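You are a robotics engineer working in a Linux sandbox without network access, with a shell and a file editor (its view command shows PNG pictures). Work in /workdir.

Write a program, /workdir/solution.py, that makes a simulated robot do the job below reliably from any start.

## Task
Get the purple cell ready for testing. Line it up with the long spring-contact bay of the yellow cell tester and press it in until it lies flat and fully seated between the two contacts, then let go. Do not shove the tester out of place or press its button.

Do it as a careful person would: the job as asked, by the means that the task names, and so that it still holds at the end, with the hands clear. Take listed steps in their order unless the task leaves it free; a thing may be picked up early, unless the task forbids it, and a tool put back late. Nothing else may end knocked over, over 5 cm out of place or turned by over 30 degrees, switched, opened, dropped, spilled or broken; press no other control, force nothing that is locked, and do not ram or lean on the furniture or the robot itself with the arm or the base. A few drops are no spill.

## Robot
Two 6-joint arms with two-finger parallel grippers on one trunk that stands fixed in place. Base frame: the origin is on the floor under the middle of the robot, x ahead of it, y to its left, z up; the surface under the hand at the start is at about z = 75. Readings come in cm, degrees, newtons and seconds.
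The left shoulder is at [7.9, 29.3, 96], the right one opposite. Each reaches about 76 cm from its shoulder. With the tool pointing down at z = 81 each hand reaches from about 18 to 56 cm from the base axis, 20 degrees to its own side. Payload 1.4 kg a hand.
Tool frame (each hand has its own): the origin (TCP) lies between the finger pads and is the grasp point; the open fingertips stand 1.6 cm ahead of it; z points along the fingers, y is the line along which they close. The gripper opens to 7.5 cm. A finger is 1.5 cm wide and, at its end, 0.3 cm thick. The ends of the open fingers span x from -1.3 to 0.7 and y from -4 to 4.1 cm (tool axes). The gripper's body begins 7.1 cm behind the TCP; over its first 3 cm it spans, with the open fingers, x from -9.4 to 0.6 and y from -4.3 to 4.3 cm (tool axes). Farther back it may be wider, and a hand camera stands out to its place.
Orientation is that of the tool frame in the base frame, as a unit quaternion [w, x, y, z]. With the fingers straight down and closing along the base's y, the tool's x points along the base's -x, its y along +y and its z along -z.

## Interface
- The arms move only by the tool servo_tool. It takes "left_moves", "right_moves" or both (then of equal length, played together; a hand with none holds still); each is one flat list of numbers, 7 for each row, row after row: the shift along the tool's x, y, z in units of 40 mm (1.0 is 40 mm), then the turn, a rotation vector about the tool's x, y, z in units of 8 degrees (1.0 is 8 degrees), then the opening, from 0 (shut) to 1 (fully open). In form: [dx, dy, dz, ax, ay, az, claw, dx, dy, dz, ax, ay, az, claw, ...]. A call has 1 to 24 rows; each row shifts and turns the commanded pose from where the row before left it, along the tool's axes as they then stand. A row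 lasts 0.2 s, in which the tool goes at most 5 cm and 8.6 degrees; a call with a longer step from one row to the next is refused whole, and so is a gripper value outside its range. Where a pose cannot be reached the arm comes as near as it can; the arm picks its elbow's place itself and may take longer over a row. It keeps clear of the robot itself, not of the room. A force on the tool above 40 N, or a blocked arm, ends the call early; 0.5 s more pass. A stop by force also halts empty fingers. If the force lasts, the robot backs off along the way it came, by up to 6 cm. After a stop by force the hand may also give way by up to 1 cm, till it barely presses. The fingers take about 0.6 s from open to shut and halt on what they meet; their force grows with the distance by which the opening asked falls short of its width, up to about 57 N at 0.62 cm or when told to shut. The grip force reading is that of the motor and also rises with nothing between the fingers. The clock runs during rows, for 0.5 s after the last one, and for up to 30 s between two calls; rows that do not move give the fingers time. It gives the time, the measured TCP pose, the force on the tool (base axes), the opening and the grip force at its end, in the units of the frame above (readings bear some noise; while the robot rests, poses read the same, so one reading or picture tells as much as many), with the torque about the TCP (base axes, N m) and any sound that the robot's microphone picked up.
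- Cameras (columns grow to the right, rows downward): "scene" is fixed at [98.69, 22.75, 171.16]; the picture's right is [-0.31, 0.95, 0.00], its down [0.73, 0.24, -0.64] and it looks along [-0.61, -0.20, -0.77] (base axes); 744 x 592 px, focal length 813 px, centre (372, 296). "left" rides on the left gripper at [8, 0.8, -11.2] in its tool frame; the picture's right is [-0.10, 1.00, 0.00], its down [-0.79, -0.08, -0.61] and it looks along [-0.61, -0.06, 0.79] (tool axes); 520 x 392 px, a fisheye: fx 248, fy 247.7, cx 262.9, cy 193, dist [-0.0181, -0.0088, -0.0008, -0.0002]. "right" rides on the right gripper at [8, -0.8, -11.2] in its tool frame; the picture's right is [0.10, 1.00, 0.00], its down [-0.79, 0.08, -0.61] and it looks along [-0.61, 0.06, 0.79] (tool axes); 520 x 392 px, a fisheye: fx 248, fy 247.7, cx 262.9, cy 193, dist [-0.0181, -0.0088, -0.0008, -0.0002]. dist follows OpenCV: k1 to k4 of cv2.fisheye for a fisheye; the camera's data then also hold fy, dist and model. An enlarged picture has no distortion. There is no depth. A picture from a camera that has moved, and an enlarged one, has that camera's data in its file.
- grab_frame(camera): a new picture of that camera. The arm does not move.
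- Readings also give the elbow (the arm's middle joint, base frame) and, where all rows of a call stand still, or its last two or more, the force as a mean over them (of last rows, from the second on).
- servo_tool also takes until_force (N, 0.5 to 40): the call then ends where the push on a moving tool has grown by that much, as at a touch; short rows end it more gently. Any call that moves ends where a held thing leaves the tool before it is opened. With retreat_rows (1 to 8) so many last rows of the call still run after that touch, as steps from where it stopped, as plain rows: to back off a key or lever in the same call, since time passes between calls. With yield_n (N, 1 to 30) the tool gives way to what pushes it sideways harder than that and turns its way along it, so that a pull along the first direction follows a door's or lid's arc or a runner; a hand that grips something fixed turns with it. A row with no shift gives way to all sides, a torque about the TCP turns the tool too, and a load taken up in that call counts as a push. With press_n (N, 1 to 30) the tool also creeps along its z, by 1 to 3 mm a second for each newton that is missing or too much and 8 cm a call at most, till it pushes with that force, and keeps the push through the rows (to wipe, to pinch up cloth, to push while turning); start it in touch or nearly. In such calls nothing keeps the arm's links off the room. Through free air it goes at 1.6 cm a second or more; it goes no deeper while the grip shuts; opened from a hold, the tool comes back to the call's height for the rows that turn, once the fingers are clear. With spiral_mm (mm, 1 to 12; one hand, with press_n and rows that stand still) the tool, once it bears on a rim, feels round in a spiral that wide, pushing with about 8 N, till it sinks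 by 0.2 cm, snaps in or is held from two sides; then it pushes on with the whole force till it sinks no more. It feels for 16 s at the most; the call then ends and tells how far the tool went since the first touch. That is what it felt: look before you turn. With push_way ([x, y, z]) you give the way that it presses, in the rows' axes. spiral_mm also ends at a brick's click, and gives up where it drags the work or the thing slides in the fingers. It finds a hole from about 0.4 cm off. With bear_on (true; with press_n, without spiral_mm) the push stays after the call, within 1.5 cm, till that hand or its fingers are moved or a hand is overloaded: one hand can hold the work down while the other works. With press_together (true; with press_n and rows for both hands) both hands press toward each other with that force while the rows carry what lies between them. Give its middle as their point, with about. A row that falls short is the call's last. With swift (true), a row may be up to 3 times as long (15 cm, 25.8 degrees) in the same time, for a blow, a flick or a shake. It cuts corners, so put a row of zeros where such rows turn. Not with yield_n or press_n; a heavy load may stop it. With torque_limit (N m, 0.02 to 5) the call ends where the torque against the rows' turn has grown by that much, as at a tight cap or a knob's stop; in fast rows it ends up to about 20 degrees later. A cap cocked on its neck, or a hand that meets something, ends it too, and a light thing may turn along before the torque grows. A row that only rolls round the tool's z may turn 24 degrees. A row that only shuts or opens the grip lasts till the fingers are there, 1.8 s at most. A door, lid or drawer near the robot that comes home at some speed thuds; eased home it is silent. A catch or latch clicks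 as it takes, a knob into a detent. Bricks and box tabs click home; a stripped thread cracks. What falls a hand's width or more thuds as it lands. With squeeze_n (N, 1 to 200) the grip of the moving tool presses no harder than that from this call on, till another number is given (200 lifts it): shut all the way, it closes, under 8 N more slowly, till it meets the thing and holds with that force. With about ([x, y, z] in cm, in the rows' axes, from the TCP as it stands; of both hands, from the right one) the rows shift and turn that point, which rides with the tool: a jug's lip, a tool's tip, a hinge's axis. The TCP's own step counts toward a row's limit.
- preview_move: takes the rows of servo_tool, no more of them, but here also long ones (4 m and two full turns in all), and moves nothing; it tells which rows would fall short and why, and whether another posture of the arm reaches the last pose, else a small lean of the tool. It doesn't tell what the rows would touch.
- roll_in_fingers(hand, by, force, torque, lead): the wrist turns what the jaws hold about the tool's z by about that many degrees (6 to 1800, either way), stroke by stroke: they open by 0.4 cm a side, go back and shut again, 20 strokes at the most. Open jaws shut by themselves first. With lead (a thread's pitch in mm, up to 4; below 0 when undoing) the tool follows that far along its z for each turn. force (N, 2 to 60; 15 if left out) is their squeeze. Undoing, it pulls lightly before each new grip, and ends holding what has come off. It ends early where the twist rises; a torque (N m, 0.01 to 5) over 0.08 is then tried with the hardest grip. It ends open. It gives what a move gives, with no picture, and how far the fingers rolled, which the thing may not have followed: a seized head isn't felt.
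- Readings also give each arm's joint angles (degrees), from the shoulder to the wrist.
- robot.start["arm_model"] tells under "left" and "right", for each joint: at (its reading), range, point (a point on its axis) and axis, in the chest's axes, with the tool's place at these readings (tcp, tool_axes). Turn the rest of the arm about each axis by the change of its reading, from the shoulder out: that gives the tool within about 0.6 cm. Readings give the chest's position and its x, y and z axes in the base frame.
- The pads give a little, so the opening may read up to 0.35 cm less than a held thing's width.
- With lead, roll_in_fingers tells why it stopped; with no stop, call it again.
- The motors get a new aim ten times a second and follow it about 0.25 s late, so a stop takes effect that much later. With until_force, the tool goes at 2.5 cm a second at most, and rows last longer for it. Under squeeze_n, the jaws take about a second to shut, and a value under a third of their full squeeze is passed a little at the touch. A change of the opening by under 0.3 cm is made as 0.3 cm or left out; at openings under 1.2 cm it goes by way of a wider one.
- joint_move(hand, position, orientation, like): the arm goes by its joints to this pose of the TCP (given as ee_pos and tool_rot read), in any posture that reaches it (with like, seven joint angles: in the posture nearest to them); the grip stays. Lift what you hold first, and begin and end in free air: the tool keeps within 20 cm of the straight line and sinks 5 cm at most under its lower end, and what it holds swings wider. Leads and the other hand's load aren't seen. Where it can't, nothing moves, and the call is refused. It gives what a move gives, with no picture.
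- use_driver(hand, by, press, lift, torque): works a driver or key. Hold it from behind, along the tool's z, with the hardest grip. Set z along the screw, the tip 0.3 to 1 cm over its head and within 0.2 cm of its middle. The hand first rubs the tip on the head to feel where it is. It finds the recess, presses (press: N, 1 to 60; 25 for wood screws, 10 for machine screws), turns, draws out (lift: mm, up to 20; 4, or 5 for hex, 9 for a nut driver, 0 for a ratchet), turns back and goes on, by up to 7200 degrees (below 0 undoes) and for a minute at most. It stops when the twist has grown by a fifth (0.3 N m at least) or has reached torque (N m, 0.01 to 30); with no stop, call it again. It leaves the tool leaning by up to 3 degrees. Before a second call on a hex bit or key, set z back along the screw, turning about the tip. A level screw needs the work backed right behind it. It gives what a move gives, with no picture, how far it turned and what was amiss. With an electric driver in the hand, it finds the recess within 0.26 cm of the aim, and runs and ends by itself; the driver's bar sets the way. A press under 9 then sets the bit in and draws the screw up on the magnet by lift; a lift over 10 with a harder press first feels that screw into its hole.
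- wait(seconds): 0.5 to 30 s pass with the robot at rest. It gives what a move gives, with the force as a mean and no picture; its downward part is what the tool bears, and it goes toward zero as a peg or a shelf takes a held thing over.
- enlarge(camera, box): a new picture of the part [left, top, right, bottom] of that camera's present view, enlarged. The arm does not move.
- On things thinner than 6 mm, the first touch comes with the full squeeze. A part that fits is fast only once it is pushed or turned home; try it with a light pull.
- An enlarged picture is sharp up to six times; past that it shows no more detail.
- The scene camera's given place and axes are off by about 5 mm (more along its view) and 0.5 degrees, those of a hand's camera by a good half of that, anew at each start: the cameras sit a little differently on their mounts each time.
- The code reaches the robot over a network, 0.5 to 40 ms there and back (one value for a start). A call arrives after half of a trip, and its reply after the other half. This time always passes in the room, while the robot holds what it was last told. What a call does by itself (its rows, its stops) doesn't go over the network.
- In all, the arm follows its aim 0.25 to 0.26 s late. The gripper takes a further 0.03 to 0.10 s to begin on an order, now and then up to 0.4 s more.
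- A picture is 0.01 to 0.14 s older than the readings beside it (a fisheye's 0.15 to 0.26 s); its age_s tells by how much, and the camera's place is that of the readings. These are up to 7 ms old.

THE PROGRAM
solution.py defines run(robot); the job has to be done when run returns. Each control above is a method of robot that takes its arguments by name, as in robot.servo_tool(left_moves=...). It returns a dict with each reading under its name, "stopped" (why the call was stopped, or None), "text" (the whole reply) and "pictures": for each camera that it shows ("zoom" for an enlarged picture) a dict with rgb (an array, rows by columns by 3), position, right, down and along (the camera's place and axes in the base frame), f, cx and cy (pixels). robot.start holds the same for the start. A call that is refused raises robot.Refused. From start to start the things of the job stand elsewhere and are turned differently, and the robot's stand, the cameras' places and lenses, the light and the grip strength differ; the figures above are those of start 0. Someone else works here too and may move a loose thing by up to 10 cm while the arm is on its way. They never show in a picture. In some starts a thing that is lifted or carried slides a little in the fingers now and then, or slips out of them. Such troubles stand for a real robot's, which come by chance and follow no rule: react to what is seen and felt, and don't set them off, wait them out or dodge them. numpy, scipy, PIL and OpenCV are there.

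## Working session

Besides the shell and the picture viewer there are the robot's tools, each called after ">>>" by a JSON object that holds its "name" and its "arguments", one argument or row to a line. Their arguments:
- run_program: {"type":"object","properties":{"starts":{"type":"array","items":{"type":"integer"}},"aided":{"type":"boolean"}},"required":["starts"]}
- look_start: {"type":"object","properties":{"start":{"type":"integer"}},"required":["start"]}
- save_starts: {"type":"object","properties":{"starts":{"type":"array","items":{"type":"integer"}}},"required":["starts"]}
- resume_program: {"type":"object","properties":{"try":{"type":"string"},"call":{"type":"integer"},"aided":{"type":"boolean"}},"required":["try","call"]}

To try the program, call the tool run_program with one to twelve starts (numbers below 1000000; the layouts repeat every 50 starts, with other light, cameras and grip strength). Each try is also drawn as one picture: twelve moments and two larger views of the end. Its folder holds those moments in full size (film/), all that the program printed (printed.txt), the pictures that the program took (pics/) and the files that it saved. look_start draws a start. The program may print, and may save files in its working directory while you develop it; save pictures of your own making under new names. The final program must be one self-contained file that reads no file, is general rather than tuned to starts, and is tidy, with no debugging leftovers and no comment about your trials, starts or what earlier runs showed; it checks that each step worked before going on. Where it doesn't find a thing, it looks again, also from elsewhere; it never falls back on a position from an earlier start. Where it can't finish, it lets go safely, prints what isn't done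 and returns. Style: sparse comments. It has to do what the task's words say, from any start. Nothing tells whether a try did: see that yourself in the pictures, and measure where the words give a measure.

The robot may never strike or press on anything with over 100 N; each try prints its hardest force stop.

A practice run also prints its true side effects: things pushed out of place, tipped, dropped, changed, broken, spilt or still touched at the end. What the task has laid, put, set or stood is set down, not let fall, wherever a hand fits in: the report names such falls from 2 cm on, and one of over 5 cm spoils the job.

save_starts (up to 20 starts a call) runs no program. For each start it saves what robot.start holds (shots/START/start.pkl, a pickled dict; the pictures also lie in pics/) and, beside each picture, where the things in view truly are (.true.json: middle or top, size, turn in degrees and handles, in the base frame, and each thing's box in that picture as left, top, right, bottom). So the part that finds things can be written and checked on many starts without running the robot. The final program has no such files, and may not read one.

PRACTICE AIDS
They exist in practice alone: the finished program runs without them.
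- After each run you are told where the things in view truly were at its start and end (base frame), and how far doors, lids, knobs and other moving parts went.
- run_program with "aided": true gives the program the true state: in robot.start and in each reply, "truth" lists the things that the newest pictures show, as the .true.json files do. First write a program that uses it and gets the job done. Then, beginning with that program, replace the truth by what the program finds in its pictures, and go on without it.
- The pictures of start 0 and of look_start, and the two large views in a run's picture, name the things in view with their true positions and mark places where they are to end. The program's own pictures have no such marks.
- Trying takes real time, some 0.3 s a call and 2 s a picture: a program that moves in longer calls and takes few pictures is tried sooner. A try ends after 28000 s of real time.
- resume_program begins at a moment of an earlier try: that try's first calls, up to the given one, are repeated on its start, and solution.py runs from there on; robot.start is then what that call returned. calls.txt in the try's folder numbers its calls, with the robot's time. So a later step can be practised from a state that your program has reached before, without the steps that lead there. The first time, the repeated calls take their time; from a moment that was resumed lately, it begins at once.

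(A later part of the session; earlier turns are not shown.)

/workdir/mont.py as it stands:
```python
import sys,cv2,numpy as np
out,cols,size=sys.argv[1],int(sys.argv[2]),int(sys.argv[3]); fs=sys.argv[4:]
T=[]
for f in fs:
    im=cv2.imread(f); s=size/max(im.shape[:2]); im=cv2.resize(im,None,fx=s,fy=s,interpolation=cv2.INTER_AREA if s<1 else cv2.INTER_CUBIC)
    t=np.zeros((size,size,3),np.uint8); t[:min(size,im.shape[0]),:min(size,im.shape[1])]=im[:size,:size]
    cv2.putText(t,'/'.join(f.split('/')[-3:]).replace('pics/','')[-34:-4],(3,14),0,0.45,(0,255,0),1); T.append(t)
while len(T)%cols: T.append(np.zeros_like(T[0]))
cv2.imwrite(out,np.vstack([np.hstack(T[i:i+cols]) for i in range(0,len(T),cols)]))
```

>>> {"name": "run_program", "arguments": {
  "starts": [40,41,42,43,44,45,46,47,48,49]
}}

```text
start 40: the program ran to its end; ended at 78 s after 69 calls; force stops 0; side effects: none; picture: runs/052_start40/film.png
truly, at the start (base frame, cm): lithium cell middle [42.9, -1.7, 75.7], turned -9.0 degrees; tester bay top [55.9, 7.7, 76.2], turned 45.0 degrees; right pad reverse key middle [45.5, -22.1, 77.5], slid to -0.0 (shut 0.0, open 0.2); lithium cell middle [46.5, -18.6, 75.9], turned -129.0 degrees; right pad outer key middle [45.7, -24.0, 77.5], slid to -0.0 (shut 0.0, open 0.2); right pad inner key middle [47.3, -22.1, 77.5], slid to -0.0 (shut 0.0, open 0.2); remote control lid middle [48.1, -19.8, 77.0], turned to -0.0 degrees (shut 0.0, open 125.0); left pad reverse key middle [49.7, -17.0, 77.5], slid to -0.0 (shut 0.0, open 0.2); left pad inner key middle [49.7, -18.9, 77.5], slid to -0.0 (shut 0.0, open 0.2); right pad forward key middle [47.6, -24.0, 77.5], slid to -0.0 (shut 0.0, open 0.2); remote control middle [48.2, -20.0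, 76.0], turned -129.0 degrees; left pad outer key middle [51.6, -16.8, 77.5], slid to -0.0 (shut 0.0, open 0.2); left pad forward key middle [51.7, -18.7, 77.5], slid to -0.0 (shut 0.0, open 0.2); near gear motor flag middle [43.9, -29.2, 75.5], turned to 0.0 degrees (shut 0.0, open 360.0); near small motor flag middle [46.6, -27.8, 75.8], turned to -0.0 degrees (shut 0.0, open 360.0); near small motor middle [47.0, -28.1, 75.8], turned 53.0 degrees
truly, at the end (base frame, cm): lithium cell middle [55.8, 7.7, 76.9], turned 45.0 degrees; tester bay top [55.8, 7.7, 76.2], turned 44.0 degrees; test button middle [55.5, 10.8, 76.5], slid to -0.0 (shut 0.0, open 0.2); cell tester middle [54.0, 9.5, 76.2], turned 44.0 degrees; craft stick middle [65.4, -3.9, 75.1], turned -132.0 degrees; lithium cell middle [29.0, -38.2, 76.1], turned -134.0 degrees; craft stick middle [67.8, -2.5, 75.1], turned -125.0 degrees; craft stick middle [71.1, 1.9, 75.1], turned -127.0 degrees; craft stick middle [70.2, -1.0, 75.1], turned -132.0 degrees; cell tray middle [30.8, -39.9, 75.7], turned -135.0 degrees; spare motor middle [19.4, -42.1, 75.8], turned -75.0 degrees; solder coil middle [21.2, -48.1, 75.4], turned -135.0 degrees; left pad outer key middle [51.6, -16.8, 77.5], slid to -0.0 (shut 0.0, open 0.2); left pad reverse key middle [49.7, -17.0, 77.5], slid to -0.0 (shut 0.0, open 0.2); brass tip cleaner middle [29.0, -52.3, 76.1], turned -135.0 degrees; spare motor middle [12.7, -49.5, 75.8], turned -155.0 degrees
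truly, parts that move: right pad reverse key slides from 0 (shut) to 2 (open) mm: -0 at the start, -0 to -0 on the way, -0 at the end; right pad outer key slides from 0 (shut) to 2 (open) mm: -0 at the start, -0 to -0 on the way, -0 at the end; right pad inner key slides from 0 (shut) to 2 (open) mm: -0 at the start, -0 to -0 on the way, -0 at the end; remote control lid turns from 0 (shut) to 125 (open) degrees: -0 at the start, -0 to -0 on the way, -0 at the end; left pad reverse key slides from 0 (shut) to 2 (open) mm: -0 at the start, -0 to -0 on the way, -0 at the end; left pad inner key slides from 0 (shut) to 2 (open) mm: -0 at the start, -0 to -0 on the way, -0 at the end; right pad forward key slides from 0 (shut) to 2 (open) mm: -0 at the start, -0 to -0 on the way, -0 at the end; left pad outer key slides from 0 (shut) to 2 (open) mm: -0 at the start, -0 to -0 on the way, -0 at the end
The cell is seated in the tester.

start 41: the program ran to its end; ended at 135 s after 112 calls; force stops 0; side effects: none; picture: runs/052_start41/film.png
truly, at the start (base frame, cm): lithium cell middle [40.1, -12.4, 75.7], turned -51.0 degrees; tester bay top [55.9, 0.6, 76.2], turned 45.0 degrees; right pad reverse key middle [45.5, -29.2, 77.5], slid to -0.0 (shut 0.0, open 0.2); lithium cell middle [46.5, -25.7, 75.9], turned -129.0 degrees; left pad reverse key middle [49.7, -24.1, 77.5], slid to -0.0 (shut 0.0, open 0.2); right pad outer key middle [45.7, -31.1, 77.5], slid to -0.0 (shut 0.0, open 0.2); right pad inner key middle [47.3, -29.2, 77.5], slid to -0.0 (shut 0.0, open 0.2); remote control lid middle [48.1, -26.9, 77.0], turned to -0.0 degrees (shut 0.0, open 125.0); left pad inner key middle [49.7, -26.0, 77.5], slid to -0.0 (shut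 0.0, open 0.2); right pad forward key middle [47.6, -31.0, 77.5], slid to -0.0 (shut 0.0, open 0.2); left pad outer key middle [51.6, -23.9, 77.5], slid to -0.0 (shut 0.0, open 0.2); remote control middle [48.2, -27.1, 76.0], turned -129.0 degrees; left pad forward key middle [51.7, -25.8, 77.5], slid to -0.0 (shut 0.0, open 0.2); near gear motor flag middle [43.9, -36.3, 75.5], turned to 0.0 degrees (shut 0.0, open 360.0); near small motor flag middle [46.6, -34.9, 75.8], turned to -0.0 degrees (shut 0.0, open 360.0); near small motor middle [47.0, -35.2, 75.8], turned 53.0 degrees
truly, at the end (base frame, cm): lithium cell middle [55.9, 0.6, 76.9], turned 46.0 degrees; tester bay top [55.9, 0.6, 76.2], turned 45.0 degrees; test button middle [55.6, 3.8, 76.5], slid to -0.0 (shut 0.0, open 0.2); cell tester middle [54.1, 2.4, 76.2], turned 45.0 degrees; craft stick middle [71.1, -5.2, 75.1], turned -127.0 degrees; craft stick middle [70.2, -8.1, 75.1], turned -132.0 degrees; lithium cell middle [29.0, -45.3, 76.1], turned -134.0 degrees; cell tray middle [30.8, -47.0, 75.7], turned -135.0 degrees; spare motor middle [19.4, -49.2, 75.8], turned -75.0 degrees; left pad outer key middle [51.6, -23.9, 77.5], slid to -0.0 (shut 0.0, open 0.2); left pad reverse key middle [49.7, -24.1, 77.5], slid to -0.0 (shut 0.0, open 0.2); right pad outer key middle [45.7, -31.1, 77.5], slid to -0.0 (shut 0.0, open 0.2); near gear motor flag middle [43.9, -36.3, 75.5], turned to 0.0 degrees (shut 0.0, open 360.0); right pad reverse key middle [45.5, -29.2, 77.5], slid to -0.0 (shut 0.0, open 0.2); left pad forward key middle [51.7, -25.8, 77.5], slid to -0.0 (shut 0.0, open 0.2); left pad inner key middle [49.7, -26.0, 77.5], slid to -0.0 (shut 0.0, open 0.2)
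truly, parts that move: right pad reverse key slides from 0 (shut) to 2 (open) mm: -0 at the start, -0 to -0 on the way, -0 at the end; left pad reverse key slides from 0 (shut) to 2 (open) mm: -0 at the start, -0 to -0 on the way, -0 at the end; right pad outer key slides from 0 (shut) to 2 (open) mm: -0 at the start, -0 to -0 on the way, -0 at the end; right pad inner key slides from 0 (shut) to 2 (open) mm: -0 at the start, -0 to -0 on the way, -0 at the end; remote control lid turns from 0 (shut) to 125 (open) degrees: -0 at the start, -0 to -0 on the way, -0 at the end; left pad inner key slides from 0 (shut) to 2 (open) mm: -0 at the start, -0 to -0 on the way, -0 at the end; right pad forward key slides from 0 (shut) to 2 (open) mm: -0 at the start, -0 to -0 on the way, -0 at the end; left pad outer key slides from 0 (shut) to 2 (open) mm: -0 at the start, -0 to -0 on the way, -0 at the end
The cell is seated in the tester.

start 42: the program ran to its end; ended at 97 s after 76 calls; force stops 0; side effects: none; picture: runs/052_start42/film.png
truly, at the start (base frame, cm): lithium cell middle [42.1, -14.3, 75.7], turned 73.0 degrees; tester bay top [52.4, -2.9, 76.2], turned 45.0 degrees; right pad reverse key middle [41.9, -32.8, 77.5], slid to -0.0 (shut 0.0, open 0.2); left pad reverse key middle [46.1, -27.6, 77.5], slid to -0.0 (shut 0.0, open 0.2); right pad inner key middle [43.8, -32.7, 77.5], slid to -0.0 (shut 0.0, open 0.2); right pad outer key middle [42.1, -34.6, 77.5], slid to -0.0 (shut 0.0, open 0.2); remote control lid middle [44.6, -30.4, 77.0], turned to -0.0 degrees (shut 0.0, open 125.0); lithium cell middle [43.0, -29.2, 75.9], turned -129.0 degrees; left pad inner key middle [46.2, -29.5, 77.5], slid to -0.0 (shut 0.0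, open 0.2); right pad forward key middle [44.0, -34.6, 77.5], slid to -0.0 (shut 0.0, open 0.2); left pad outer key middle [48.1, -27.4, 77.5], slid to -0.0 (shut 0.0, open 0.2); left pad forward key middle [48.2, -29.4, 77.5], slid to -0.0 (shut 0.0, open 0.2); remote control middle [44.6, -30.6, 76.0], turned -129.0 degrees; near small motor flag middle [43.0, -38.4, 75.8], turned to -0.0 degrees (shut 0.0, open 360.0); near small motor middle [43.4, -38.7, 75.8], turned 53.0 degrees; near gear motor flag middle [40.4, -39.8, 75.5], turned to 0.0 degrees (shut 0.0, open 360.0)
truly, at the end (base frame, cm): lithium cell middle [52.4, -2.8, 76.9], turned 45.0 degrees; tester bay top [52.4, -2.8, 76.2], turned 45.0 degrees; test button middle [52.0, 0.4, 76.5], slid to -0.0 (shut 0.0, open 0.2); cell tester middle [50.5, -1.0, 76.2], turned 45.0 degrees; lithium cell middle [25.5, -48.8, 76.1], turned -134.0 degrees; right pad reverse key middle [41.9, -32.8, 77.5], slid to -0.0 (shut 0.0, open 0.2); right pad outer key middle [42.1, -34.6, 77.5], slid to -0.0 (shut 0.0, open 0.2); near gear motor flag middle [40.4, -39.8, 75.5], turned to 0.0 degrees (shut 0.0, open 360.0); cell tray middle [27.2, -50.6, 75.7], turned -135.0 degrees; right pad inner key middle [43.8, -32.7, 77.5], slid to -0.0 (shut 0.0, open 0.2); right pad forward key middle [44.0, -34.6, 77.5], slid to -0.0 (shut 0.0, open 0.2); left pad outer key middle [48.1, -27.4, 77.5], slid to -0.0 (shut 0.0, open 0.2); left pad reverse key middle [46.1, -27.6, 77.5], slid to -0.0 (shut 0.0, open 0.2); near gear motor middle [42.5, -40.6, 75.5], turned 71.0 degrees; near small motor flag middle [43.0, -38.4, 75.8], turned to -0.0 degrees (shut 0.0, open 360.0); near small motor middle [43.4, -38.7, 75.8],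 turned 53.0 degrees
truly, parts that move: right pad reverse key slides from 0 (shut) to 2 (open) mm: -0 at the start, -0 to -0 on the way, -0 at the end; left pad reverse key slides from 0 (shut) to 2 (open) mm: -0 at the start, -0 to -0 on the way, -0 at the end; right pad inner key slides from 0 (shut) to 2 (open) mm: -0 at the start, -0 to -0 on the way, -0 at the end; right pad outer key slides from 0 (shut) to 2 (open) mm: -0 at the start, -0 to -0 on the way, -0 at the end; remote control lid turns from 0 (shut) to 125 (open) degrees: -0 at the start, -0 to -0 on the way, -0 at the end; left pad inner key slides from 0 (shut) to 2 (open) mm: -0 at the start, -0 to -0 on the way, -0 at the end; right pad forward key slides from 0 (shut) to 2 (open) mm: -0 at the start, -0 to -0 on the way, -0 at the end; left pad outer key slides from 0 (shut) to 2 (open) mm: -0 at the start, -0 to -0 on the way, -0 at the end
The cell is seated in the tester.

start 43: the program ran to its end; ended at 90 s after 80 calls; force stops 0; side effects: none; picture: runs/052_start43/film.png
truly, at the start (base frame, cm): lithium cell middle [44.5, -1.3, 75.7], turned -127.0 degrees; tester bay top [55.9, 7.7, 76.2], turned 45.0 degrees; right pad reverse key middle [45.5, -22.1, 77.5], slid to -0.0 (shut 0.0, open 0.2); lithium cell middle [46.5, -18.6, 75.9], turned -129.0 degrees; right pad outer key middle [45.7, -24.0, 77.5], slid to -0.0 (shut 0.0, open 0.2); left pad reverse key middle [49.7, -17.0, 77.5], slid to -0.0 (shut 0.0, open 0.2); right pad inner key middle [47.3, -22.1, 77.5], slid to -0.0 (shut 0.0, open 0.2); remote control lid middle [48.1, -19.8, 77.0], turned to -0.0 degrees (shut 0.0, open 125.0); left pad inner key middle [49.7, -18.9, 77.5],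 slid to -0.0 (shut 0.0, open 0.2); right pad forward key middle [47.6, -24.0, 77.5], slid to -0.0 (shut 0.0, open 0.2); remote control middle [48.2, -20.0, 76.0], turned -129.0 degrees; left pad outer key middle [51.6, -16.8, 77.5], slid to -0.0 (shut 0.0, open 0.2); left pad forward key middle [51.7, -18.7, 77.5], slid to -0.0 (shut 0.0, open 0.2); near gear motor flag middle [43.9, -29.2, 75.5], turned to 0.0 degrees (shut 0.0, open 360.0); near small motor flag middle [46.6, -27.8, 75.8], turned to -0.0 degrees (shut 0.0, open 360.0); near small motor middle [47.0, -28.1, 75.8], turned 53.0 degrees
truly, at the end (base frame, cm): lithium cell middle [55.9, 7.7, 76.9], turned 45.0 degrees; tester bay top [55.9, 7.7, 76.2], turned 45.0 degrees; test button middle [55.6, 10.9, 76.5], slid to -0.0 (shut 0.0, open 0.2); cell tester middle [54.1, 9.6, 76.2], turned 45.0 degrees; craft stick middle [65.4, -3.9, 75.1], turned -132.0 degrees; craft stick middle [67.8, -2.5, 75.1], turned -125.0 degrees; lithium cell middle [29.0, -38.2, 76.1], turned -134.0 degrees; craft stick middle [71.1, 1.9, 75.1], turned -127.0 degrees; craft stick middle [70.2, -1.0, 75.1], turned -132.0 degrees; cell tray middle [30.8, -39.9, 75.7], turned -135.0 degrees; spare motor middle [19.4, -42.1, 75.8], turned -75.0 degrees; solder coil middle [21.2, -48.1, 75.4], turned -135.0 degrees; left pad outer key middle [51.6, -16.8, 77.5], slid to -0.0 (shut 0.0, open 0.2); left pad reverse key middle [49.7, -17.0, 77.5], slid to -0.0 (shut 0.0, open 0.2); brass tip cleaner middle [29.0, -52.3, 76.1], turned -135.0 degrees; spare motor middle [12.7, -49.5, 75.8], turned -155.0 degrees
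truly, parts that move: right pad reverse key slides from 0 (shut) to 2 (open) mm: -0 at the start, -0 to -0 on the way, -0 at the end; right pad outer key slides from 0 (shut) to 2 (open) mm: -0 at the start, -0 to -0 on the way, -0 at the end; left pad reverse key slides from 0 (shut) to 2 (open) mm: -0 at the start, -0 to -0 on the way, -0 at the end; right pad inner key slides from 0 (shut) to 2 (open) mm: -0 at the start, -0 to -0 on the way, -0 at the end; remote control lid turns from 0 (shut) to 125 (open) degrees: -0 at the start, -0 to -0 on the way, -0 at the end; left pad inner key slides from 0 (shut) to 2 (open) mm: -0 at the start, -0 to -0 on the way, -0 at the end; right pad forward key slides from 0 (shut) to 2 (open) mm: -0 at the start, -0 to -0 on the way, -0 at the end; left pad outer key slides from 0 (shut) to 2 (open) mm: -0 at the start, -0 to -0 on the way, -0 at the end
The cell is seated in the tester.

start 44: the program ran to its end; ended at 81 s after 66 calls; force stops 0; side effects: none; picture: runs/052_start44/film.png
truly, at the start (base frame, cm): lithium cell middle [46.0, 1.1, 75.7], turned -133.0 degrees; tester bay top [55.9, 7.7, 76.2], turned 45.0 degrees; right pad reverse key middle [45.5, -22.1, 77.5], slid to -0.0 (shut 0.0, open 0.2); lithium cell middle [46.5, -18.6, 75.9], turned -129.0 degrees; right pad outer key middle [45.7, -24.0, 77.5], slid to -0.0 (shut 0.0, open 0.2); right pad inner key middle [47.3, -22.1, 77.5], slid to -0.0 (shut 0.0, open 0.2); remote control lid middle [48.1, -19.8, 77.0], turned to -0.0 degrees (shut 0.0, open 125.0); left pad reverse key middle [49.7, -17.0, 77.5], slid to -0.0 (shut 0.0, open 0.2); left pad inner key middle [49.7, -18.9, 77.5], slid to -0.0 (shut 0.0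, open 0.2); right pad forward key middle [47.6, -24.0, 77.5], slid to -0.0 (shut 0.0, open 0.2); remote control middle [48.2, -20.0, 76.0], turned -129.0 degrees; left pad outer key middle [51.6, -16.8, 77.5], slid to -0.0 (shut 0.0, open 0.2); left pad forward key middle [51.7, -18.7, 77.5], slid to -0.0 (shut 0.0, open 0.2); near gear motor flag middle [43.9, -29.2, 75.5], turned to 0.0 degrees (shut 0.0, open 360.0); near small motor flag middle [46.6, -27.8, 75.8], turned to -0.0 degrees (shut 0.0, open 360.0); near small motor middle [47.0, -28.1, 75.8], turned 53.0 degrees
truly, at the end (base frame, cm): lithium cell middle [55.9, 7.8, 76.9], turned 46.0 degrees; tester bay top [55.9, 7.8, 76.2], turned 45.0 degrees; test button middle [55.5, 11.0, 76.5], slid to -0.0 (shut 0.0, open 0.2); cell tester middle [54.1, 9.6, 76.2], turned 45.0 degrees; craft stick middle [65.4, -3.9, 75.1], turned -132.0 degrees; lithium cell middle [29.0, -38.2, 76.1], turned -134.0 degrees; craft stick middle [67.8, -2.5, 75.1], turned -125.0 degrees; craft stick middle [71.1, 1.9, 75.1], turned -127.0 degrees; craft stick middle [70.2, -1.0, 75.1], turned -132.0 degrees; cell tray middle [30.8, -39.9, 75.7], turned -135.0 degrees; spare motor middle [19.4, -42.1, 75.8], turned -75.0 degrees; solder coil middle [21.2, -48.1, 75.4], turned -135.0 degrees; left pad outer key middle [51.6, -16.8, 77.5], slid to -0.0 (shut 0.0, open 0.2); brass tip cleaner middle [29.0, -52.3, 76.1], turned -135.0 degrees; left pad reverse key middle [49.7, -17.0, 77.5], slid to -0.0 (shut 0.0, open 0.2); spare motor middle [12.7, -49.5, 75.8], turned -155.0 degrees
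truly, parts that move: right pad reverse key slides from 0 (shut) to 2 (open) mm: -0 at the start, -0 to -0 on the way, -0 at the end; right pad outer key slides from 0 (shut) to 2 (open) mm: -0 at the start, -0 to -0 on the way, -0 at the end; right pad inner key slides from 0 (shut) to 2 (open) mm: -0 at the start, -0 to -0 on the way, -0 at the end; remote control lid turns from 0 (shut) to 125 (open) degrees: -0 at the start, -0 to -0 on the way, -0 at the end; left pad reverse key slides from 0 (shut) to 2 (open) mm: -0 at the start, -0 to -0 on the way, -0 at the end; left pad inner key slides from 0 (shut) to 2 (open) mm: -0 at the start, -0 to -0 on the way, -0 at the end; right pad forward key slides from 0 (shut) to 2 (open) mm: -0 at the start, -0 to -0 on the way, -0 at the end; left pad outer key slides from 0 (shut) to 2 (open) mm: -0 at the start, -0 to -0 on the way, -0 at the end
The cell is seated in the tester.

start 45: the program ran to its end; ended at 83 s after 75 calls; force stops 0; side effects: none; picture: runs/052_start45/film.png
truly, at the start (base frame, cm): lithium cell middle [33.9, -6.1, 75.7], turned 178.0 degrees; tester bay top [48.9, 7.7, 76.2], turned 45.0 degrees; cell tester middle [47.0, 9.6, 76.2], turned 45.0 degrees; test button middle [48.5, 10.9, 76.5], slid to -0.0 (shut 0.0, open 0.2); right pad reverse key middle [38.4, -22.2, 77.5], slid to -0.0 (shut 0.0, open 0.2); left pad reverse key middle [42.6, -17.0, 77.5], slid to -0.0 (shut 0.0, open 0.2); lithium cell middle [39.4, -18.6, 75.9], turned -129.0 degrees; remote control lid middle [41.0, -19.8, 77.0], turned to -0.0 degrees (shut 0.0, open 125.0); right pad inner key middle [40.2, -22.1, 77.5], slid to -0.0 (shut 0.0, open 0.2); left pad inner key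 middle [42.7, -18.9, 77.5], slid to -0.0 (shut 0.0, open 0.2); right pad outer key middle [38.6, -24.0, 77.5], slid to -0.0 (shut 0.0, open 0.2); left pad outer key middle [44.6, -16.8, 77.5], slid to -0.0 (shut 0.0, open 0.2); right pad forward key middle [40.5, -24.0, 77.5], slid to -0.0 (shut 0.0, open 0.2); remote control middle [41.1, -20.0, 76.0], turned -129.0 degrees; left pad forward key middle [44.6, -18.7, 77.5], slid to -0.0 (shut 0.0, open 0.2); near small motor middle [39.9, -28.1, 75.8], turned 53.0 degrees
truly, at the end (base frame, cm): lithium cell middle [48.8, 7.7, 76.9], turned 45.0 degrees; tester bay top [48.8, 7.7, 76.2], turned 45.0 degrees; test button middle [48.5, 10.9, 76.5], slid to -0.0 (shut 0.0, open 0.2); cell tester middle [47.0, 9.5, 76.2], turned 45.0 degrees; craft stick offcut middle [62.0, 9.0, 75.1], turned -35.0 degrees; craft stick middle [58.3, -3.9, 75.1], turned -132.0 degrees; craft stick middle [60.7, -2.5, 75.1], turned -125.0 degrees; lithium cell middle [22.0, -38.2, 76.1], turned -134.0 degrees; craft stick middle [64.1, 1.9, 75.1], turned -127.0 degrees; craft stick middle [63.1, -1.0, 75.1], turned -132.0 degrees; cell tray middle [23.7, -39.9, 75.7], turned -135.0 degrees; near gear motor middle [39.0, -30.0, 75.5], turned 71.0 degrees; right pad outer key middle [38.6, -24.0, 77.5], slid to -0.0 (shut 0.0, open 0.2); spare motor middle [12.3, -42.1, 75.8], turned -75.0 degrees; right pad reverse key middle [38.4, -22.2, 77.5], slid to -0.0 (shut 0.0, open 0.2); near small motor middle [39.9, -28.1, 75.8], turned 53.0 degrees
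truly, parts that move: test button slides from 0 (shut) to 2 (open) mm: -0 at the start, -0 to -0 on the way, -0 at the end; right pad reverse key slides from 0 (shut) to 2 (open) mm: -0 at the start, -0 to -0 on the way, -0 at the end; left pad reverse key slides from 0 (shut) to 2 (open) mm: -0 at the start, -0 to -0 on the way, -0 at the end; remote control lid turns from 0 (shut) to 125 (open) degrees: -0 at the start, -0 to -0 on the way, -0 at the end; right pad inner key slides from 0 (shut) to 2 (open) mm: -0 at the start, -0 to -0 on the way, -0 at the end; left pad inner key slides from 0 (shut) to 2 (open) mm: -0 at the start, -0 to -0 on the way, -0 at the end; right pad outer key slides from 0 (shut) to 2 (open) mm: -0 at the start, -0 to -0 on the way, -0 at the end; left pad outer key slides from 0 (shut) to 2 (open) mm: -0 at the start, -0 to -0 on the way, -0 at the end
The cell is seated in the tester.

start 46: the program ran to its end; ended at 88 s after 78 calls; force stops 0; side effects: none; picture: runs/052_start46/film.png
truly, at the start (base frame, cm): lithium cell middle [42.4, 0.8, 75.7], turned -115.0 degrees; tester bay top [52.4, 11.3, 76.2], turned 45.0 degrees; right pad reverse key middle [41.9, -18.6, 77.5], slid to -0.0 (shut 0.0, open 0.2); lithium cell middle [43.0, -15.1, 75.9], turned -129.0 degrees; left pad reverse key middle [46.1, -13.5, 77.5], slid to -0.0 (shut 0.0, open 0.2); right pad inner key middle [43.8, -18.6, 77.5], slid to -0.0 (shut 0.0, open 0.2); right pad outer key middle [42.1, -20.5, 77.5], slid to -0.0 (shut 0.0, open 0.2); remote control lid middle [44.6, -16.3, 77.0], turned to -0.0 degrees (shut 0.0, open 125.0); left pad inner key middle [46.2, -15.3, 77.5], slid to -0.0 (shut 0.0, open 0.2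); right pad forward key middle [44.0, -20.4, 77.5], slid to -0.0 (shut 0.0, open 0.2); left pad outer key middle [48.1, -13.3, 77.5], slid to -0.0 (shut 0.0, open 0.2); remote control middle [44.6, -16.4, 76.0], turned -129.0 degrees; left pad forward key middle [48.2, -15.2, 77.5], slid to -0.0 (shut 0.0, open 0.2); near gear motor flag middle [40.4, -25.6, 75.5], turned to 0.0 degrees (shut 0.0, open 360.0); near small motor flag middle [43.0, -24.3, 75.8], turned to -0.0 degrees (shut 0.0, open 360.0); near small motor middle [43.4, -24.6, 75.8], turned 53.0 degrees
truly, at the end (base frame, cm): lithium cell middle [52.3, 11.3, 76.9], turned 45.0 degrees; tester bay top [52.3, 11.3, 76.2], turned 45.0 degrees; test button middle [52.0, 14.4, 76.5], slid to -0.0 (shut 0.0, open 0.2); cell tester middle [50.5, 13.1, 76.2], turned 45.0 degrees; craft stick middle [61.9, -0.3, 75.1], turned -132.0 degrees; lithium cell middle [25.5, -34.7, 76.1], turned -134.0 degrees; craft stick middle [64.3, 1.1, 75.1], turned -125.0 degrees; cell tray middle [27.2, -36.4, 75.7], turned -135.0 degrees; craft stick middle [67.6, 5.4, 75.1], turned -127.0 degrees; craft stick middle [66.7, 2.5, 75.1], turned -132.0 degrees; spare motor middle [15.9, -38.5, 75.8], turned -75.0 degrees; solder coil middle [17.7, -44.5, 75.4], turned -135.0 degrees; brass tip cleaner middle [25.5, -48.8, 76.1], turned -135.0 degrees; left pad outer key middle [48.1, -13.3, 77.5], slid to -0.0 (shut 0.0, open 0.2); left pad reverse key middle [46.1, -13.5, 77.5], slid to -0.0 (shut 0.0, open 0.2); near gear motor flag middle [40.4, -25.6, 75.5], turned to 0.0 degrees (shut 0.0, open 360.0)
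truly, parts that move: right pad reverse key slides from 0 (shut) to 2 (open) mm: -0 at the start, -0 to -0 on the way, -0 at the end; left pad reverse key slides from 0 (shut) to 2 (open) mm: -0 at the start, -0 to -0 on the way, -0 at the end; right pad inner key slides from 0 (shut) to 2 (open) mm: -0 at the start, -0 to -0 on the way, -0 at the end; right pad outer key slides from 0 (shut) to 2 (open) mm: -0 at the start, -0 to -0 on the way, -0 at the end; remote control lid turns from 0 (shut) to 125 (open) degrees: -0 at the start, -0 to -0 on the way, -0 at the end; left pad inner key slides from 0 (shut) to 2 (open) mm: -0 at the start, -0 to -0 on the way, -0 at the end; right pad forward key slides from 0 (shut) to 2 (open) mm: -0 at the start, -0 to -0 on the way, -0 at the end; left pad outer key slides from 0 (shut) to 2 (open) mm: -0 at the start, -0 to -0 on the way, -0 at the end
The cell is seated in the tester.

start 47: the program ran to its end; ended at 76 s after 68 calls; force stops 0; side effects: none; picture: runs/052_start47/film.png
truly, at the start (base frame, cm): lithium cell middle [36.8, -6.2, 75.7], turned 87.0 degrees; tester bay top [48.9, 7.7, 76.2], turned 45.0 degrees; test button middle [48.5, 10.9, 76.5], slid to -0.0 (shut 0.0, open 0.2); cell tester middle [47.0, 9.5, 76.2], turned 45.0 degrees; right pad reverse key middle [38.4, -22.2, 77.5], slid to -0.0 (shut 0.0, open 0.2); left pad reverse key middle [42.6, -17.0, 77.5], slid to -0.0 (shut 0.0, open 0.2); lithium cell middle [39.4, -18.6, 75.9], turned -129.0 degrees; remote control lid middle [41.0, -19.8, 77.0], turned to -0.0 degrees (shut 0.0, open 125.0); right pad inner key middle [40.2, -22.1, 77.5], slid to -0.0 (shut 0.0, open 0.2); right pad outer key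 middle [38.6, -24.0, 77.5], slid to -0.0 (shut 0.0, open 0.2); left pad inner key middle [42.7, -18.9, 77.5], slid to -0.0 (shut 0.0, open 0.2); left pad outer key middle [44.6, -16.8, 77.5], slid to -0.0 (shut 0.0, open 0.2); right pad forward key middle [40.5, -24.0, 77.5], slid to -0.0 (shut 0.0, open 0.2); remote control middle [41.1, -20.0, 76.0], turned -129.0 degrees; left pad forward key middle [44.6, -18.8, 77.5], slid to -0.0 (shut 0.0, open 0.2); near gear motor flag middle [36.9, -29.2, 75.5], turned to 0.0 degrees (shut 0.0, open 360.0)
truly, at the end (base frame, cm): lithium cell middle [48.9, 7.7, 76.9], turned 45.0 degrees; tester bay top [48.9, 7.7, 76.2], turned 45.0 degrees; test button middle [48.5, 10.9, 76.5], slid to -0.0 (shut 0.0, open 0.2); cell tester middle [47.0, 9.6, 76.2], turned 45.0 degrees; craft stick offcut middle [62.0, 9.0, 75.1], turned -35.0 degrees; craft stick middle [58.3, -3.9, 75.1], turned -132.0 degrees; craft stick middle [60.7, -2.5, 75.1], turned -125.0 degrees; lithium cell middle [22.0, -38.2, 76.1], turned -134.0 degrees; craft stick middle [63.1, -1.1, 75.1], turned -132.0 degrees; cell tray middle [23.7, -40.0, 75.7], turned -135.0 degrees; near gear motor flag middle [36.9, -29.2, 75.5], turned to 0.0 degrees (shut 0.0, open 360.0); near gear motor middle [39.0, -30.0, 75.5], turned 71.0 degrees; right pad outer key middle [38.6, -24.0, 77.5], slid to -0.0 (shut 0.0, open 0.2); near small motor flag middle [39.5, -27.8, 75.8], turned to -0.0 degrees (shut 0.0, open 360.0); near small motor middle [39.9, -28.1, 75.8], turned 53.0 degrees; right pad reverse key middle [38.4, -22.2, 77.5], slid to -0.0 (shut 0.0, open 0.2)
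truly, parts that move: test button slides from 0 (shut) to 2 (open) mm: -0 at the start, -0 to -0 on the way, -0 at the end; right pad reverse key slides from 0 (shut) to 2 (open) mm: -0 at the start, -0 to -0 on the way, -0 at the end; left pad reverse key slides from 0 (shut) to 2 (open) mm: -0 at the start, -0 to -0 on the way, -0 at the end; remote control lid turns from 0 (shut) to 125 (open) degrees: -0 at the start, -0 to -0 on the way, -0 at the end; right pad inner key slides from 0 (shut) to 2 (open) mm: -0 at the start, -0 to -0 on the way, -0 at the end; right pad outer key slides from 0 (shut) to 2 (open) mm: -0 at the start, -0 to -0 on the way, -0 at the end; left pad inner key slides from 0 (shut) to 2 (open) mm: -0 at the start, -0 to -0 on the way, -0 at the end; left pad outer key slides from 0 (shut) to 2 (open) mm: -0 at the start, -0 to -0 on the way, -0 at the end
The cell is seated in the tester.

start 48: the program ran to its end; ended at 132 s after 109 calls; force stops 0; side effects: none; picture: runs/052_start48/film.png
truly, at the start (base frame, cm): lithium cell middle [44.1, -12.7, 75.7], turned 101.0 degrees; tester bay top [55.9, 0.6, 76.2], turned 45.0 degrees; right pad reverse key middle [45.5, -29.2, 77.5], slid to -0.0 (shut 0.0, open 0.2); lithium cell middle [46.5, -25.7, 75.9], turned -129.0 degrees; right pad outer key middle [45.7, -31.1, 77.5], slid to -0.0 (shut 0.0, open 0.2); right pad inner key middle [47.3, -29.2, 77.5], slid to -0.0 (shut 0.0, open 0.2); left pad reverse key middle [49.7, -24.1, 77.5], slid to -0.0 (shut 0.0, open 0.2); remote control lid middle [48.1, -26.9, 77.0], turned to -0.0 degrees (shut 0.0, open 125.0); left pad inner key middle [49.7, -26.0, 77.5], slid to -0.0 (shut 0.0, open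 0.2); right pad forward key middle [47.6, -31.0, 77.5], slid to -0.0 (shut 0.0, open 0.2); remote control middle [48.2, -27.1, 76.0], turned -129.0 degrees; left pad outer key middle [51.6, -23.9, 77.5], slid to -0.0 (shut 0.0, open 0.2); left pad forward key middle [51.7, -25.8, 77.5], slid to -0.0 (shut 0.0, open 0.2); near gear motor flag middle [43.9, -36.3, 75.5], turned to 0.0 degrees (shut 0.0, open 360.0); near small motor flag middle [46.6, -34.9, 75.8], turned to -0.0 degrees (shut 0.0, open 360.0); near small motor middle [47.0, -35.2, 75.8], turned 53.0 degrees
truly, at the end (base frame, cm): lithium cell middle [55.9, 0.7, 76.9], turned 45.0 degrees; tester bay top [55.9, 0.7, 76.2], turned 45.0 degrees; test button middle [55.5, 3.9, 76.5], slid to -0.0 (shut 0.0, open 0.2); cell tester middle [54.0, 2.5, 76.2], turned 45.0 degrees; craft stick middle [65.4, -11.0, 75.1], turned -132.0 degrees; craft stick middle [67.8, -9.5, 75.1], turned -125.0 degrees; craft stick middle [71.1, -5.2, 75.1], turned -127.0 degrees; craft stick middle [70.2, -8.1, 75.1], turned -132.0 degrees; lithium cell middle [29.0, -45.3, 76.1], turned -134.0 degrees; cell tray middle [30.8, -47.0, 75.7], turned -135.0 degrees; spare motor middle [19.4, -49.2, 75.8], turned -75.0 degrees; left pad outer key middle [51.6, -23.9, 77.5], slid to -0.0 (shut 0.0, open 0.2); left pad reverse key middle [49.7, -24.1, 77.5], slid to -0.0 (shut 0.0, open 0.2); right pad outer key middle [45.7, -31.1, 77.5], slid to -0.0 (shut 0.0, open 0.2); right pad reverse key middle [45.5, -29.2, 77.5], slid to -0.0 (shut 0.0, open 0.2); near gear motor flag middle [43.9, -36.3, 75.5], turned to 0.0 degrees (shut 0.0, open 360.0)
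truly, parts that move: right pad reverse key slides from 0 (shut) to 2 (open) mm: -0 at the start, -0 to -0 on the way, -0 at the end; right pad outer key slides from 0 (shut) to 2 (open) mm: -0 at the start, -0 to -0 on the way, -0 at the end; right pad inner key slides from 0 (shut) to 2 (open) mm: -0 at the start, -0 to -0 on the way, -0 at the end; left pad reverse key slides from 0 (shut) to 2 (open) mm: -0 at the start, -0 to -0 on the way, -0 at the end; remote control lid turns from 0 (shut) to 125 (open) degrees: -0 at the start, -0 to -0 on the way, -0 at the end; left pad inner key slides from 0 (shut) to 2 (open) mm: -0 at the start, -0 to -0 on the way, -0 at the end; right pad forward key slides from 0 (shut) to 2 (open) mm: -0 at the start, -0 to -0 on the way, -0 at the end; left pad outer key slides from 0 (shut) to 2 (open) mm: -0 at the start, -0 to -0 on the way, -0 at the end
The cell is seated in the tester.

start 49: the program ran to its end; ended at 147 s after 122 calls; force stops 0; side effects: none; picture: runs/052_start49/film.png
truly, at the start (base frame, cm): lithium cell middle [46.5, -4.3, 75.7], turned 154.0 degrees; tester bay top [55.9, 7.7, 76.2], turned 45.0 degrees; right pad reverse key middle [45.5, -22.2, 77.5], slid to -0.0 (shut 0.0, open 0.2); lithium cell middle [46.5, -18.6, 75.9], turned -129.0 degrees; right pad outer key middle [45.7, -24.0, 77.5], slid to -0.0 (shut 0.0, open 0.2); left pad reverse key middle [49.7, -17.0, 77.5], slid to -0.0 (shut 0.0, open 0.2); right pad inner key middle [47.3, -22.1, 77.5], slid to -0.0 (shut 0.0, open 0.2); remote control lid middle [48.1, -19.8, 77.0], turned to -0.0 degrees (shut 0.0, open 125.0); left pad inner key middle [49.7, -18.9, 77.5], slid to -0.0 (shut 0.0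, open 0.2); right pad forward key middle [47.6, -24.0, 77.5], slid to -0.0 (shut 0.0, open 0.2); remote control middle [48.2, -20.0, 76.0], turned -129.0 degrees; left pad outer key middle [51.6, -16.8, 77.5], slid to -0.0 (shut 0.0, open 0.2); left pad forward key middle [51.7, -18.8, 77.5], slid to -0.0 (shut 0.0, open 0.2); near gear motor flag middle [43.9, -29.2, 75.5], turned to 0.0 degrees (shut 0.0, open 360.0); near small motor flag middle [46.6, -27.8, 75.8], turned to -0.0 degrees (shut 0.0, open 360.0); near small motor middle [47.0, -28.1, 75.8], turned 53.0 degrees
truly, at the end (base frame, cm): lithium cell middle [55.9, 7.6, 76.9], turned 45.0 degrees; tester bay top [55.9, 7.6, 76.2], turned 45.0 degrees; test button middle [55.6, 10.8, 76.5], slid to -0.0 (shut 0.0, open 0.2); cell tester middle [54.1, 9.5, 76.2], turned 45.0 degrees; craft stick middle [65.4, -3.9, 75.1], turned -132.0 degrees; lithium cell middle [29.0, -38.2, 76.1], turned -134.0 degrees; craft stick middle [67.8, -2.5, 75.1], turned -125.0 degrees; craft stick middle [71.1, 1.8, 75.1], turned -127.0 degrees; craft stick middle [70.2, -1.1, 75.1], turned -132.0 degrees; cell tray middle [30.8, -40.0, 75.7], turned -135.0 degrees; spare motor middle [19.4, -42.1, 75.8], turned -75.0 degrees; solder coil middle [21.2, -48.1, 75.4], turned -135.0 degrees; left pad outer key middle [51.6, -16.8, 77.5], slid to -0.0 (shut 0.0, open 0.2); left pad reverse key middle [49.7, -17.0, 77.5], slid to -0.0 (shut 0.0, open 0.2); brass tip cleaner middle [29.0, -52.3, 76.1], turned -135.0 degrees; left pad forward key middle [51.7, -18.8, 77.5], slid to -0.0 (shut 0.0, open 0.2)
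truly, parts that move: right pad reverse key slides from 0 (shut) to 2 (open) mm: -0 at the start, -0 to -0 on the way, -0 at the end; right pad outer key slides from 0 (shut) to 2 (open) mm: -0 at the start, -0 to -0 on the way, -0 at the end; left pad reverse key slides from 0 (shut) to 2 (open) mm: -0 at the start, -0 to -0 on the way, -0 at the end; right pad inner key slides from 0 (shut) to 2 (open) mm: -0 at the start, -0 to -0 on the way, -0 at the end; remote control lid turns from 0 (shut) to 125 (open) degrees: -0 at the start, -0 to -0 on the way, -0 at the end; left pad inner key slides from 0 (shut) to 2 (open) mm: -0 at the start, -0 to -0 on the way, -0 at the end; right pad forward key slides from 0 (shut) to 2 (open) mm: -0 at the start, -0 to -0 on the way, -0 at the end; left pad outer key slides from 0 (shut) to 2 (open) mm: -0 at the start, -0 to -0 on the way, -0 at the end
The cell is seated in the tester.
```

```bash
cd /workdir && cmp solution.py /tmp/final_051.py && echo "final build on disk"; ls runs/052_start49; head -c 1500 runs/052_start49/calls.txt; echo; grep -il "left the tool\|thud" runs/05[12]_*/calls.txt; for d in runs/051_* runs/052_*; do echo "$d shuts: $(grep -c squeeze_n $d/calls.txt) right: $(grep -c right_moves $d/calls.txt)"; done
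```

```text
final build on disk
calls.txt
film
film.png
pics
printed.txt
solution.py
1 0.0 s enlarge
2 0.1 s enlarge
3 0.4 s enlarge
4 0.7 s enlarge
5 2.1 s joint_move
6 6.0 s servo_tool
7 6.0 s enlarge
8 8.9 s servo_tool
9 8.9 s enlarge
10 10.5 s servo_tool
11 11.2 s servo_tool
12 11.2 s enlarge
13 12.7 s servo_tool
14 13.6 s servo_tool
15 14.5 s servo_tool
16 15.4 s servo_tool
17 16.4 s servo_tool
18 17.6 s servo_tool
19 20.1 s servo_tool
20 20.1 s enlarge
21 21.6 s servo_tool
22 23.7 s servo_tool
23 24.4 s servo_tool
24 24.5 s enlarge
25 29.6 s servo_tool
26 29.6 s enlarge
27 31.8 s servo_tool
28 32.8 s servo_tool
29 33.9 s servo_tool
30 35.0 s servo_tool
31 35.9 s servo_tool
32 36.9 s servo_tool
33 37.8 s servo_tool
34 38.9 s servo_tool
35 40.2 s servo_tool
36 41.4 s servo_tool
37 42.7 s servo_tool
38 44.0 s servo_tool
39 47.0 s servo_tool
40 47.0 s enlarge
41 47.0 s enlarge
42 47.3 s enlarge
43 48.9 s joint_move
44 52.6 s servo_tool
45 56.9 s servo_tool
46 57.0 s enlarge
47 59.8 s servo_tool
48 59.8 s enlarge
49 59.8 s enlarge
50 59.9 s enlarge
51 62.5 s servo_tool
52 65.8 s servo_tool
53 69.8 s servo_tool
54 69.8 s enlarge
55 72.6 s servo_tool
56 72.7 s enlarge
57 74.3 s servo_tool
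58 75.4 s servo_tool
59 76.1 s servo_tool
60 76.2 s enlarge
61 77.6 s servo_tool
62 78.5 s servo_tool
63 79.4 s servo_tool
64 80.4 s servo_tool
65 81.3 s servo_tool
66 82.4 s servo_tool
67 85.2 s servo_tool
68 85.2 s enlarge
69 86.7 s servo_tool
70 88.8 s servo_tool
71 89.5 s servo_tool
72 89.5 s enlarge
73 92.8 s servo_tool
74 96.6 s servo_tool
75 96.6 s enlarge
76 98.4 s se
runs/051_start1001 shuts: 0 right: 0
runs/051_start2017 shuts: 0 right: 0
runs/051_start3023 shuts: 0 right: 0
runs/051_start4036 shuts: 0 right: 0
runs/051_start5009 shuts: 0 right: 0
runs/051_start6013 shuts: 0 right: 0
runs/051_start7025 shuts: 0 right: 0
runs/051_start8038 shuts: 0 right: 0
runs/052_start40 shuts: 0 right: 0
runs/052_start41 shuts: 0 right: 0
runs/052_start42 shuts: 0 right: 0
runs/052_start43 shuts: 0 right: 0
runs/052_start44 shuts: 0 right: 0
runs/052_start45 shuts: 0 right: 0
runs/052_start46 shuts: 0 right: 0
runs/052_start47 shuts: 0 right: 0
runs/052_start48 shuts: 0 right: 0
runs/052_start49 shuts: 0 right: 0
```

View /workdir/runs/052_start49/film.png

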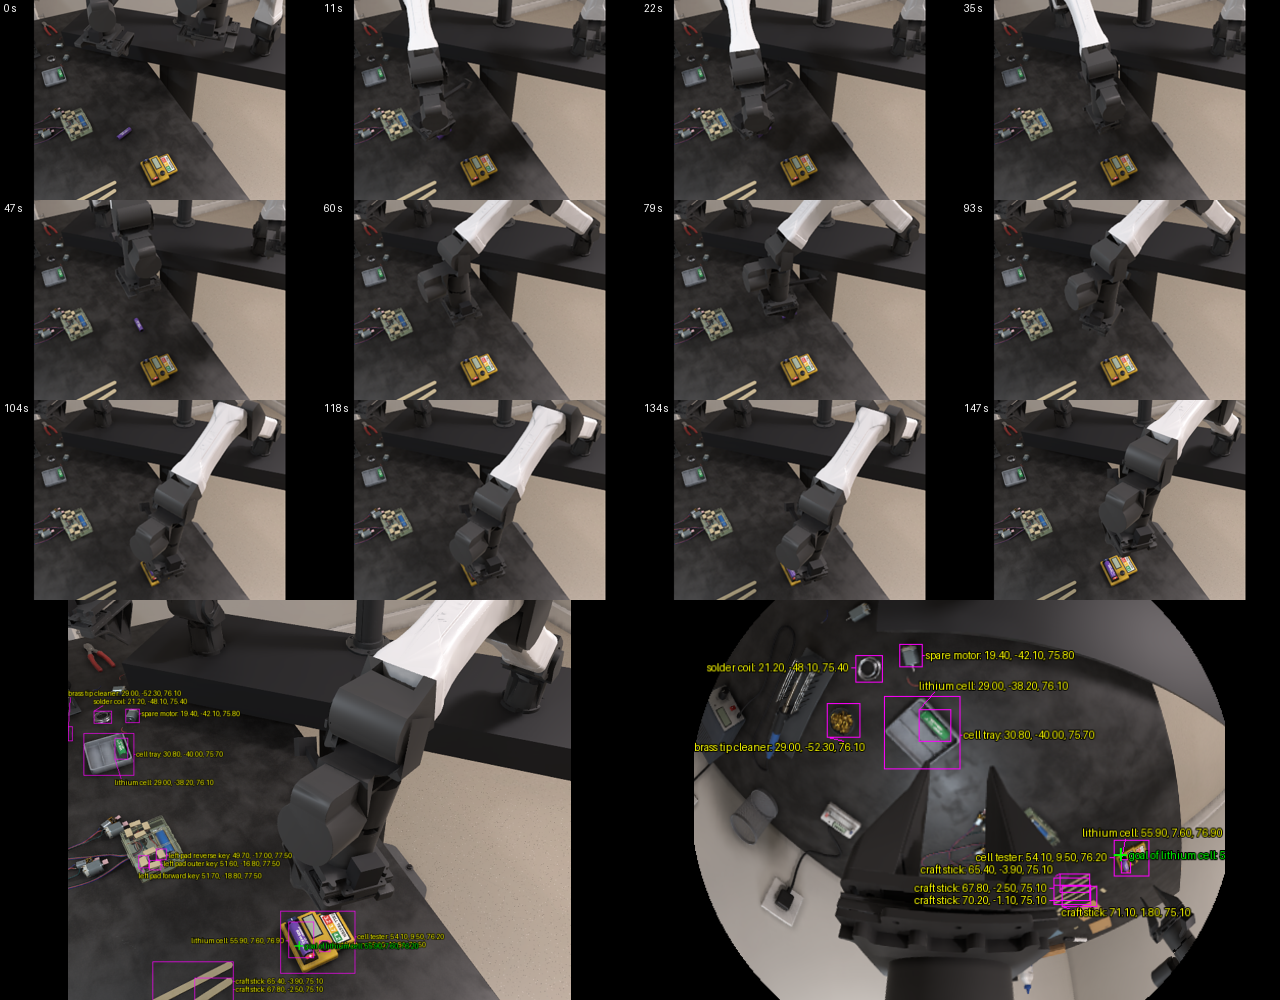

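View /workdir/runs/052_start48/film.png

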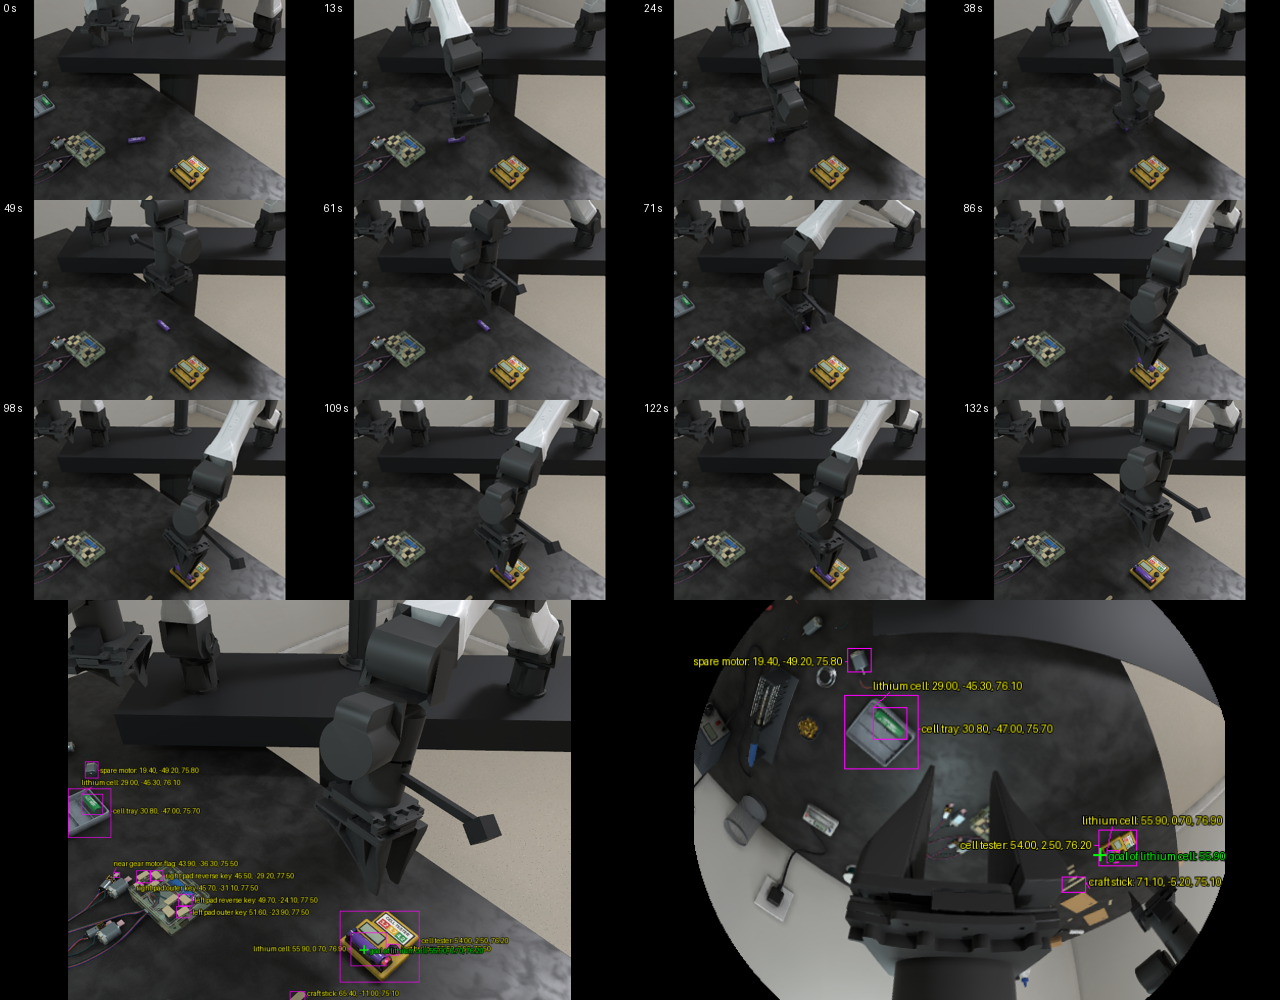

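```bash
cd /workdir && python mont.py /tmp/ends.png 5 330 $(for s in 40 41 42 43 44 45 46 47 48 49; do ls runs/052_start$s/pics/*_zoom.png | tail -1; done); python mont.py /tmp/s5009.png 8 200 $(ls runs/051_start5009/pics/*_zoom.png | tail -48); ls runs/051_start5009/pics/*_zoom.png | wc -l
```

```text
62
```

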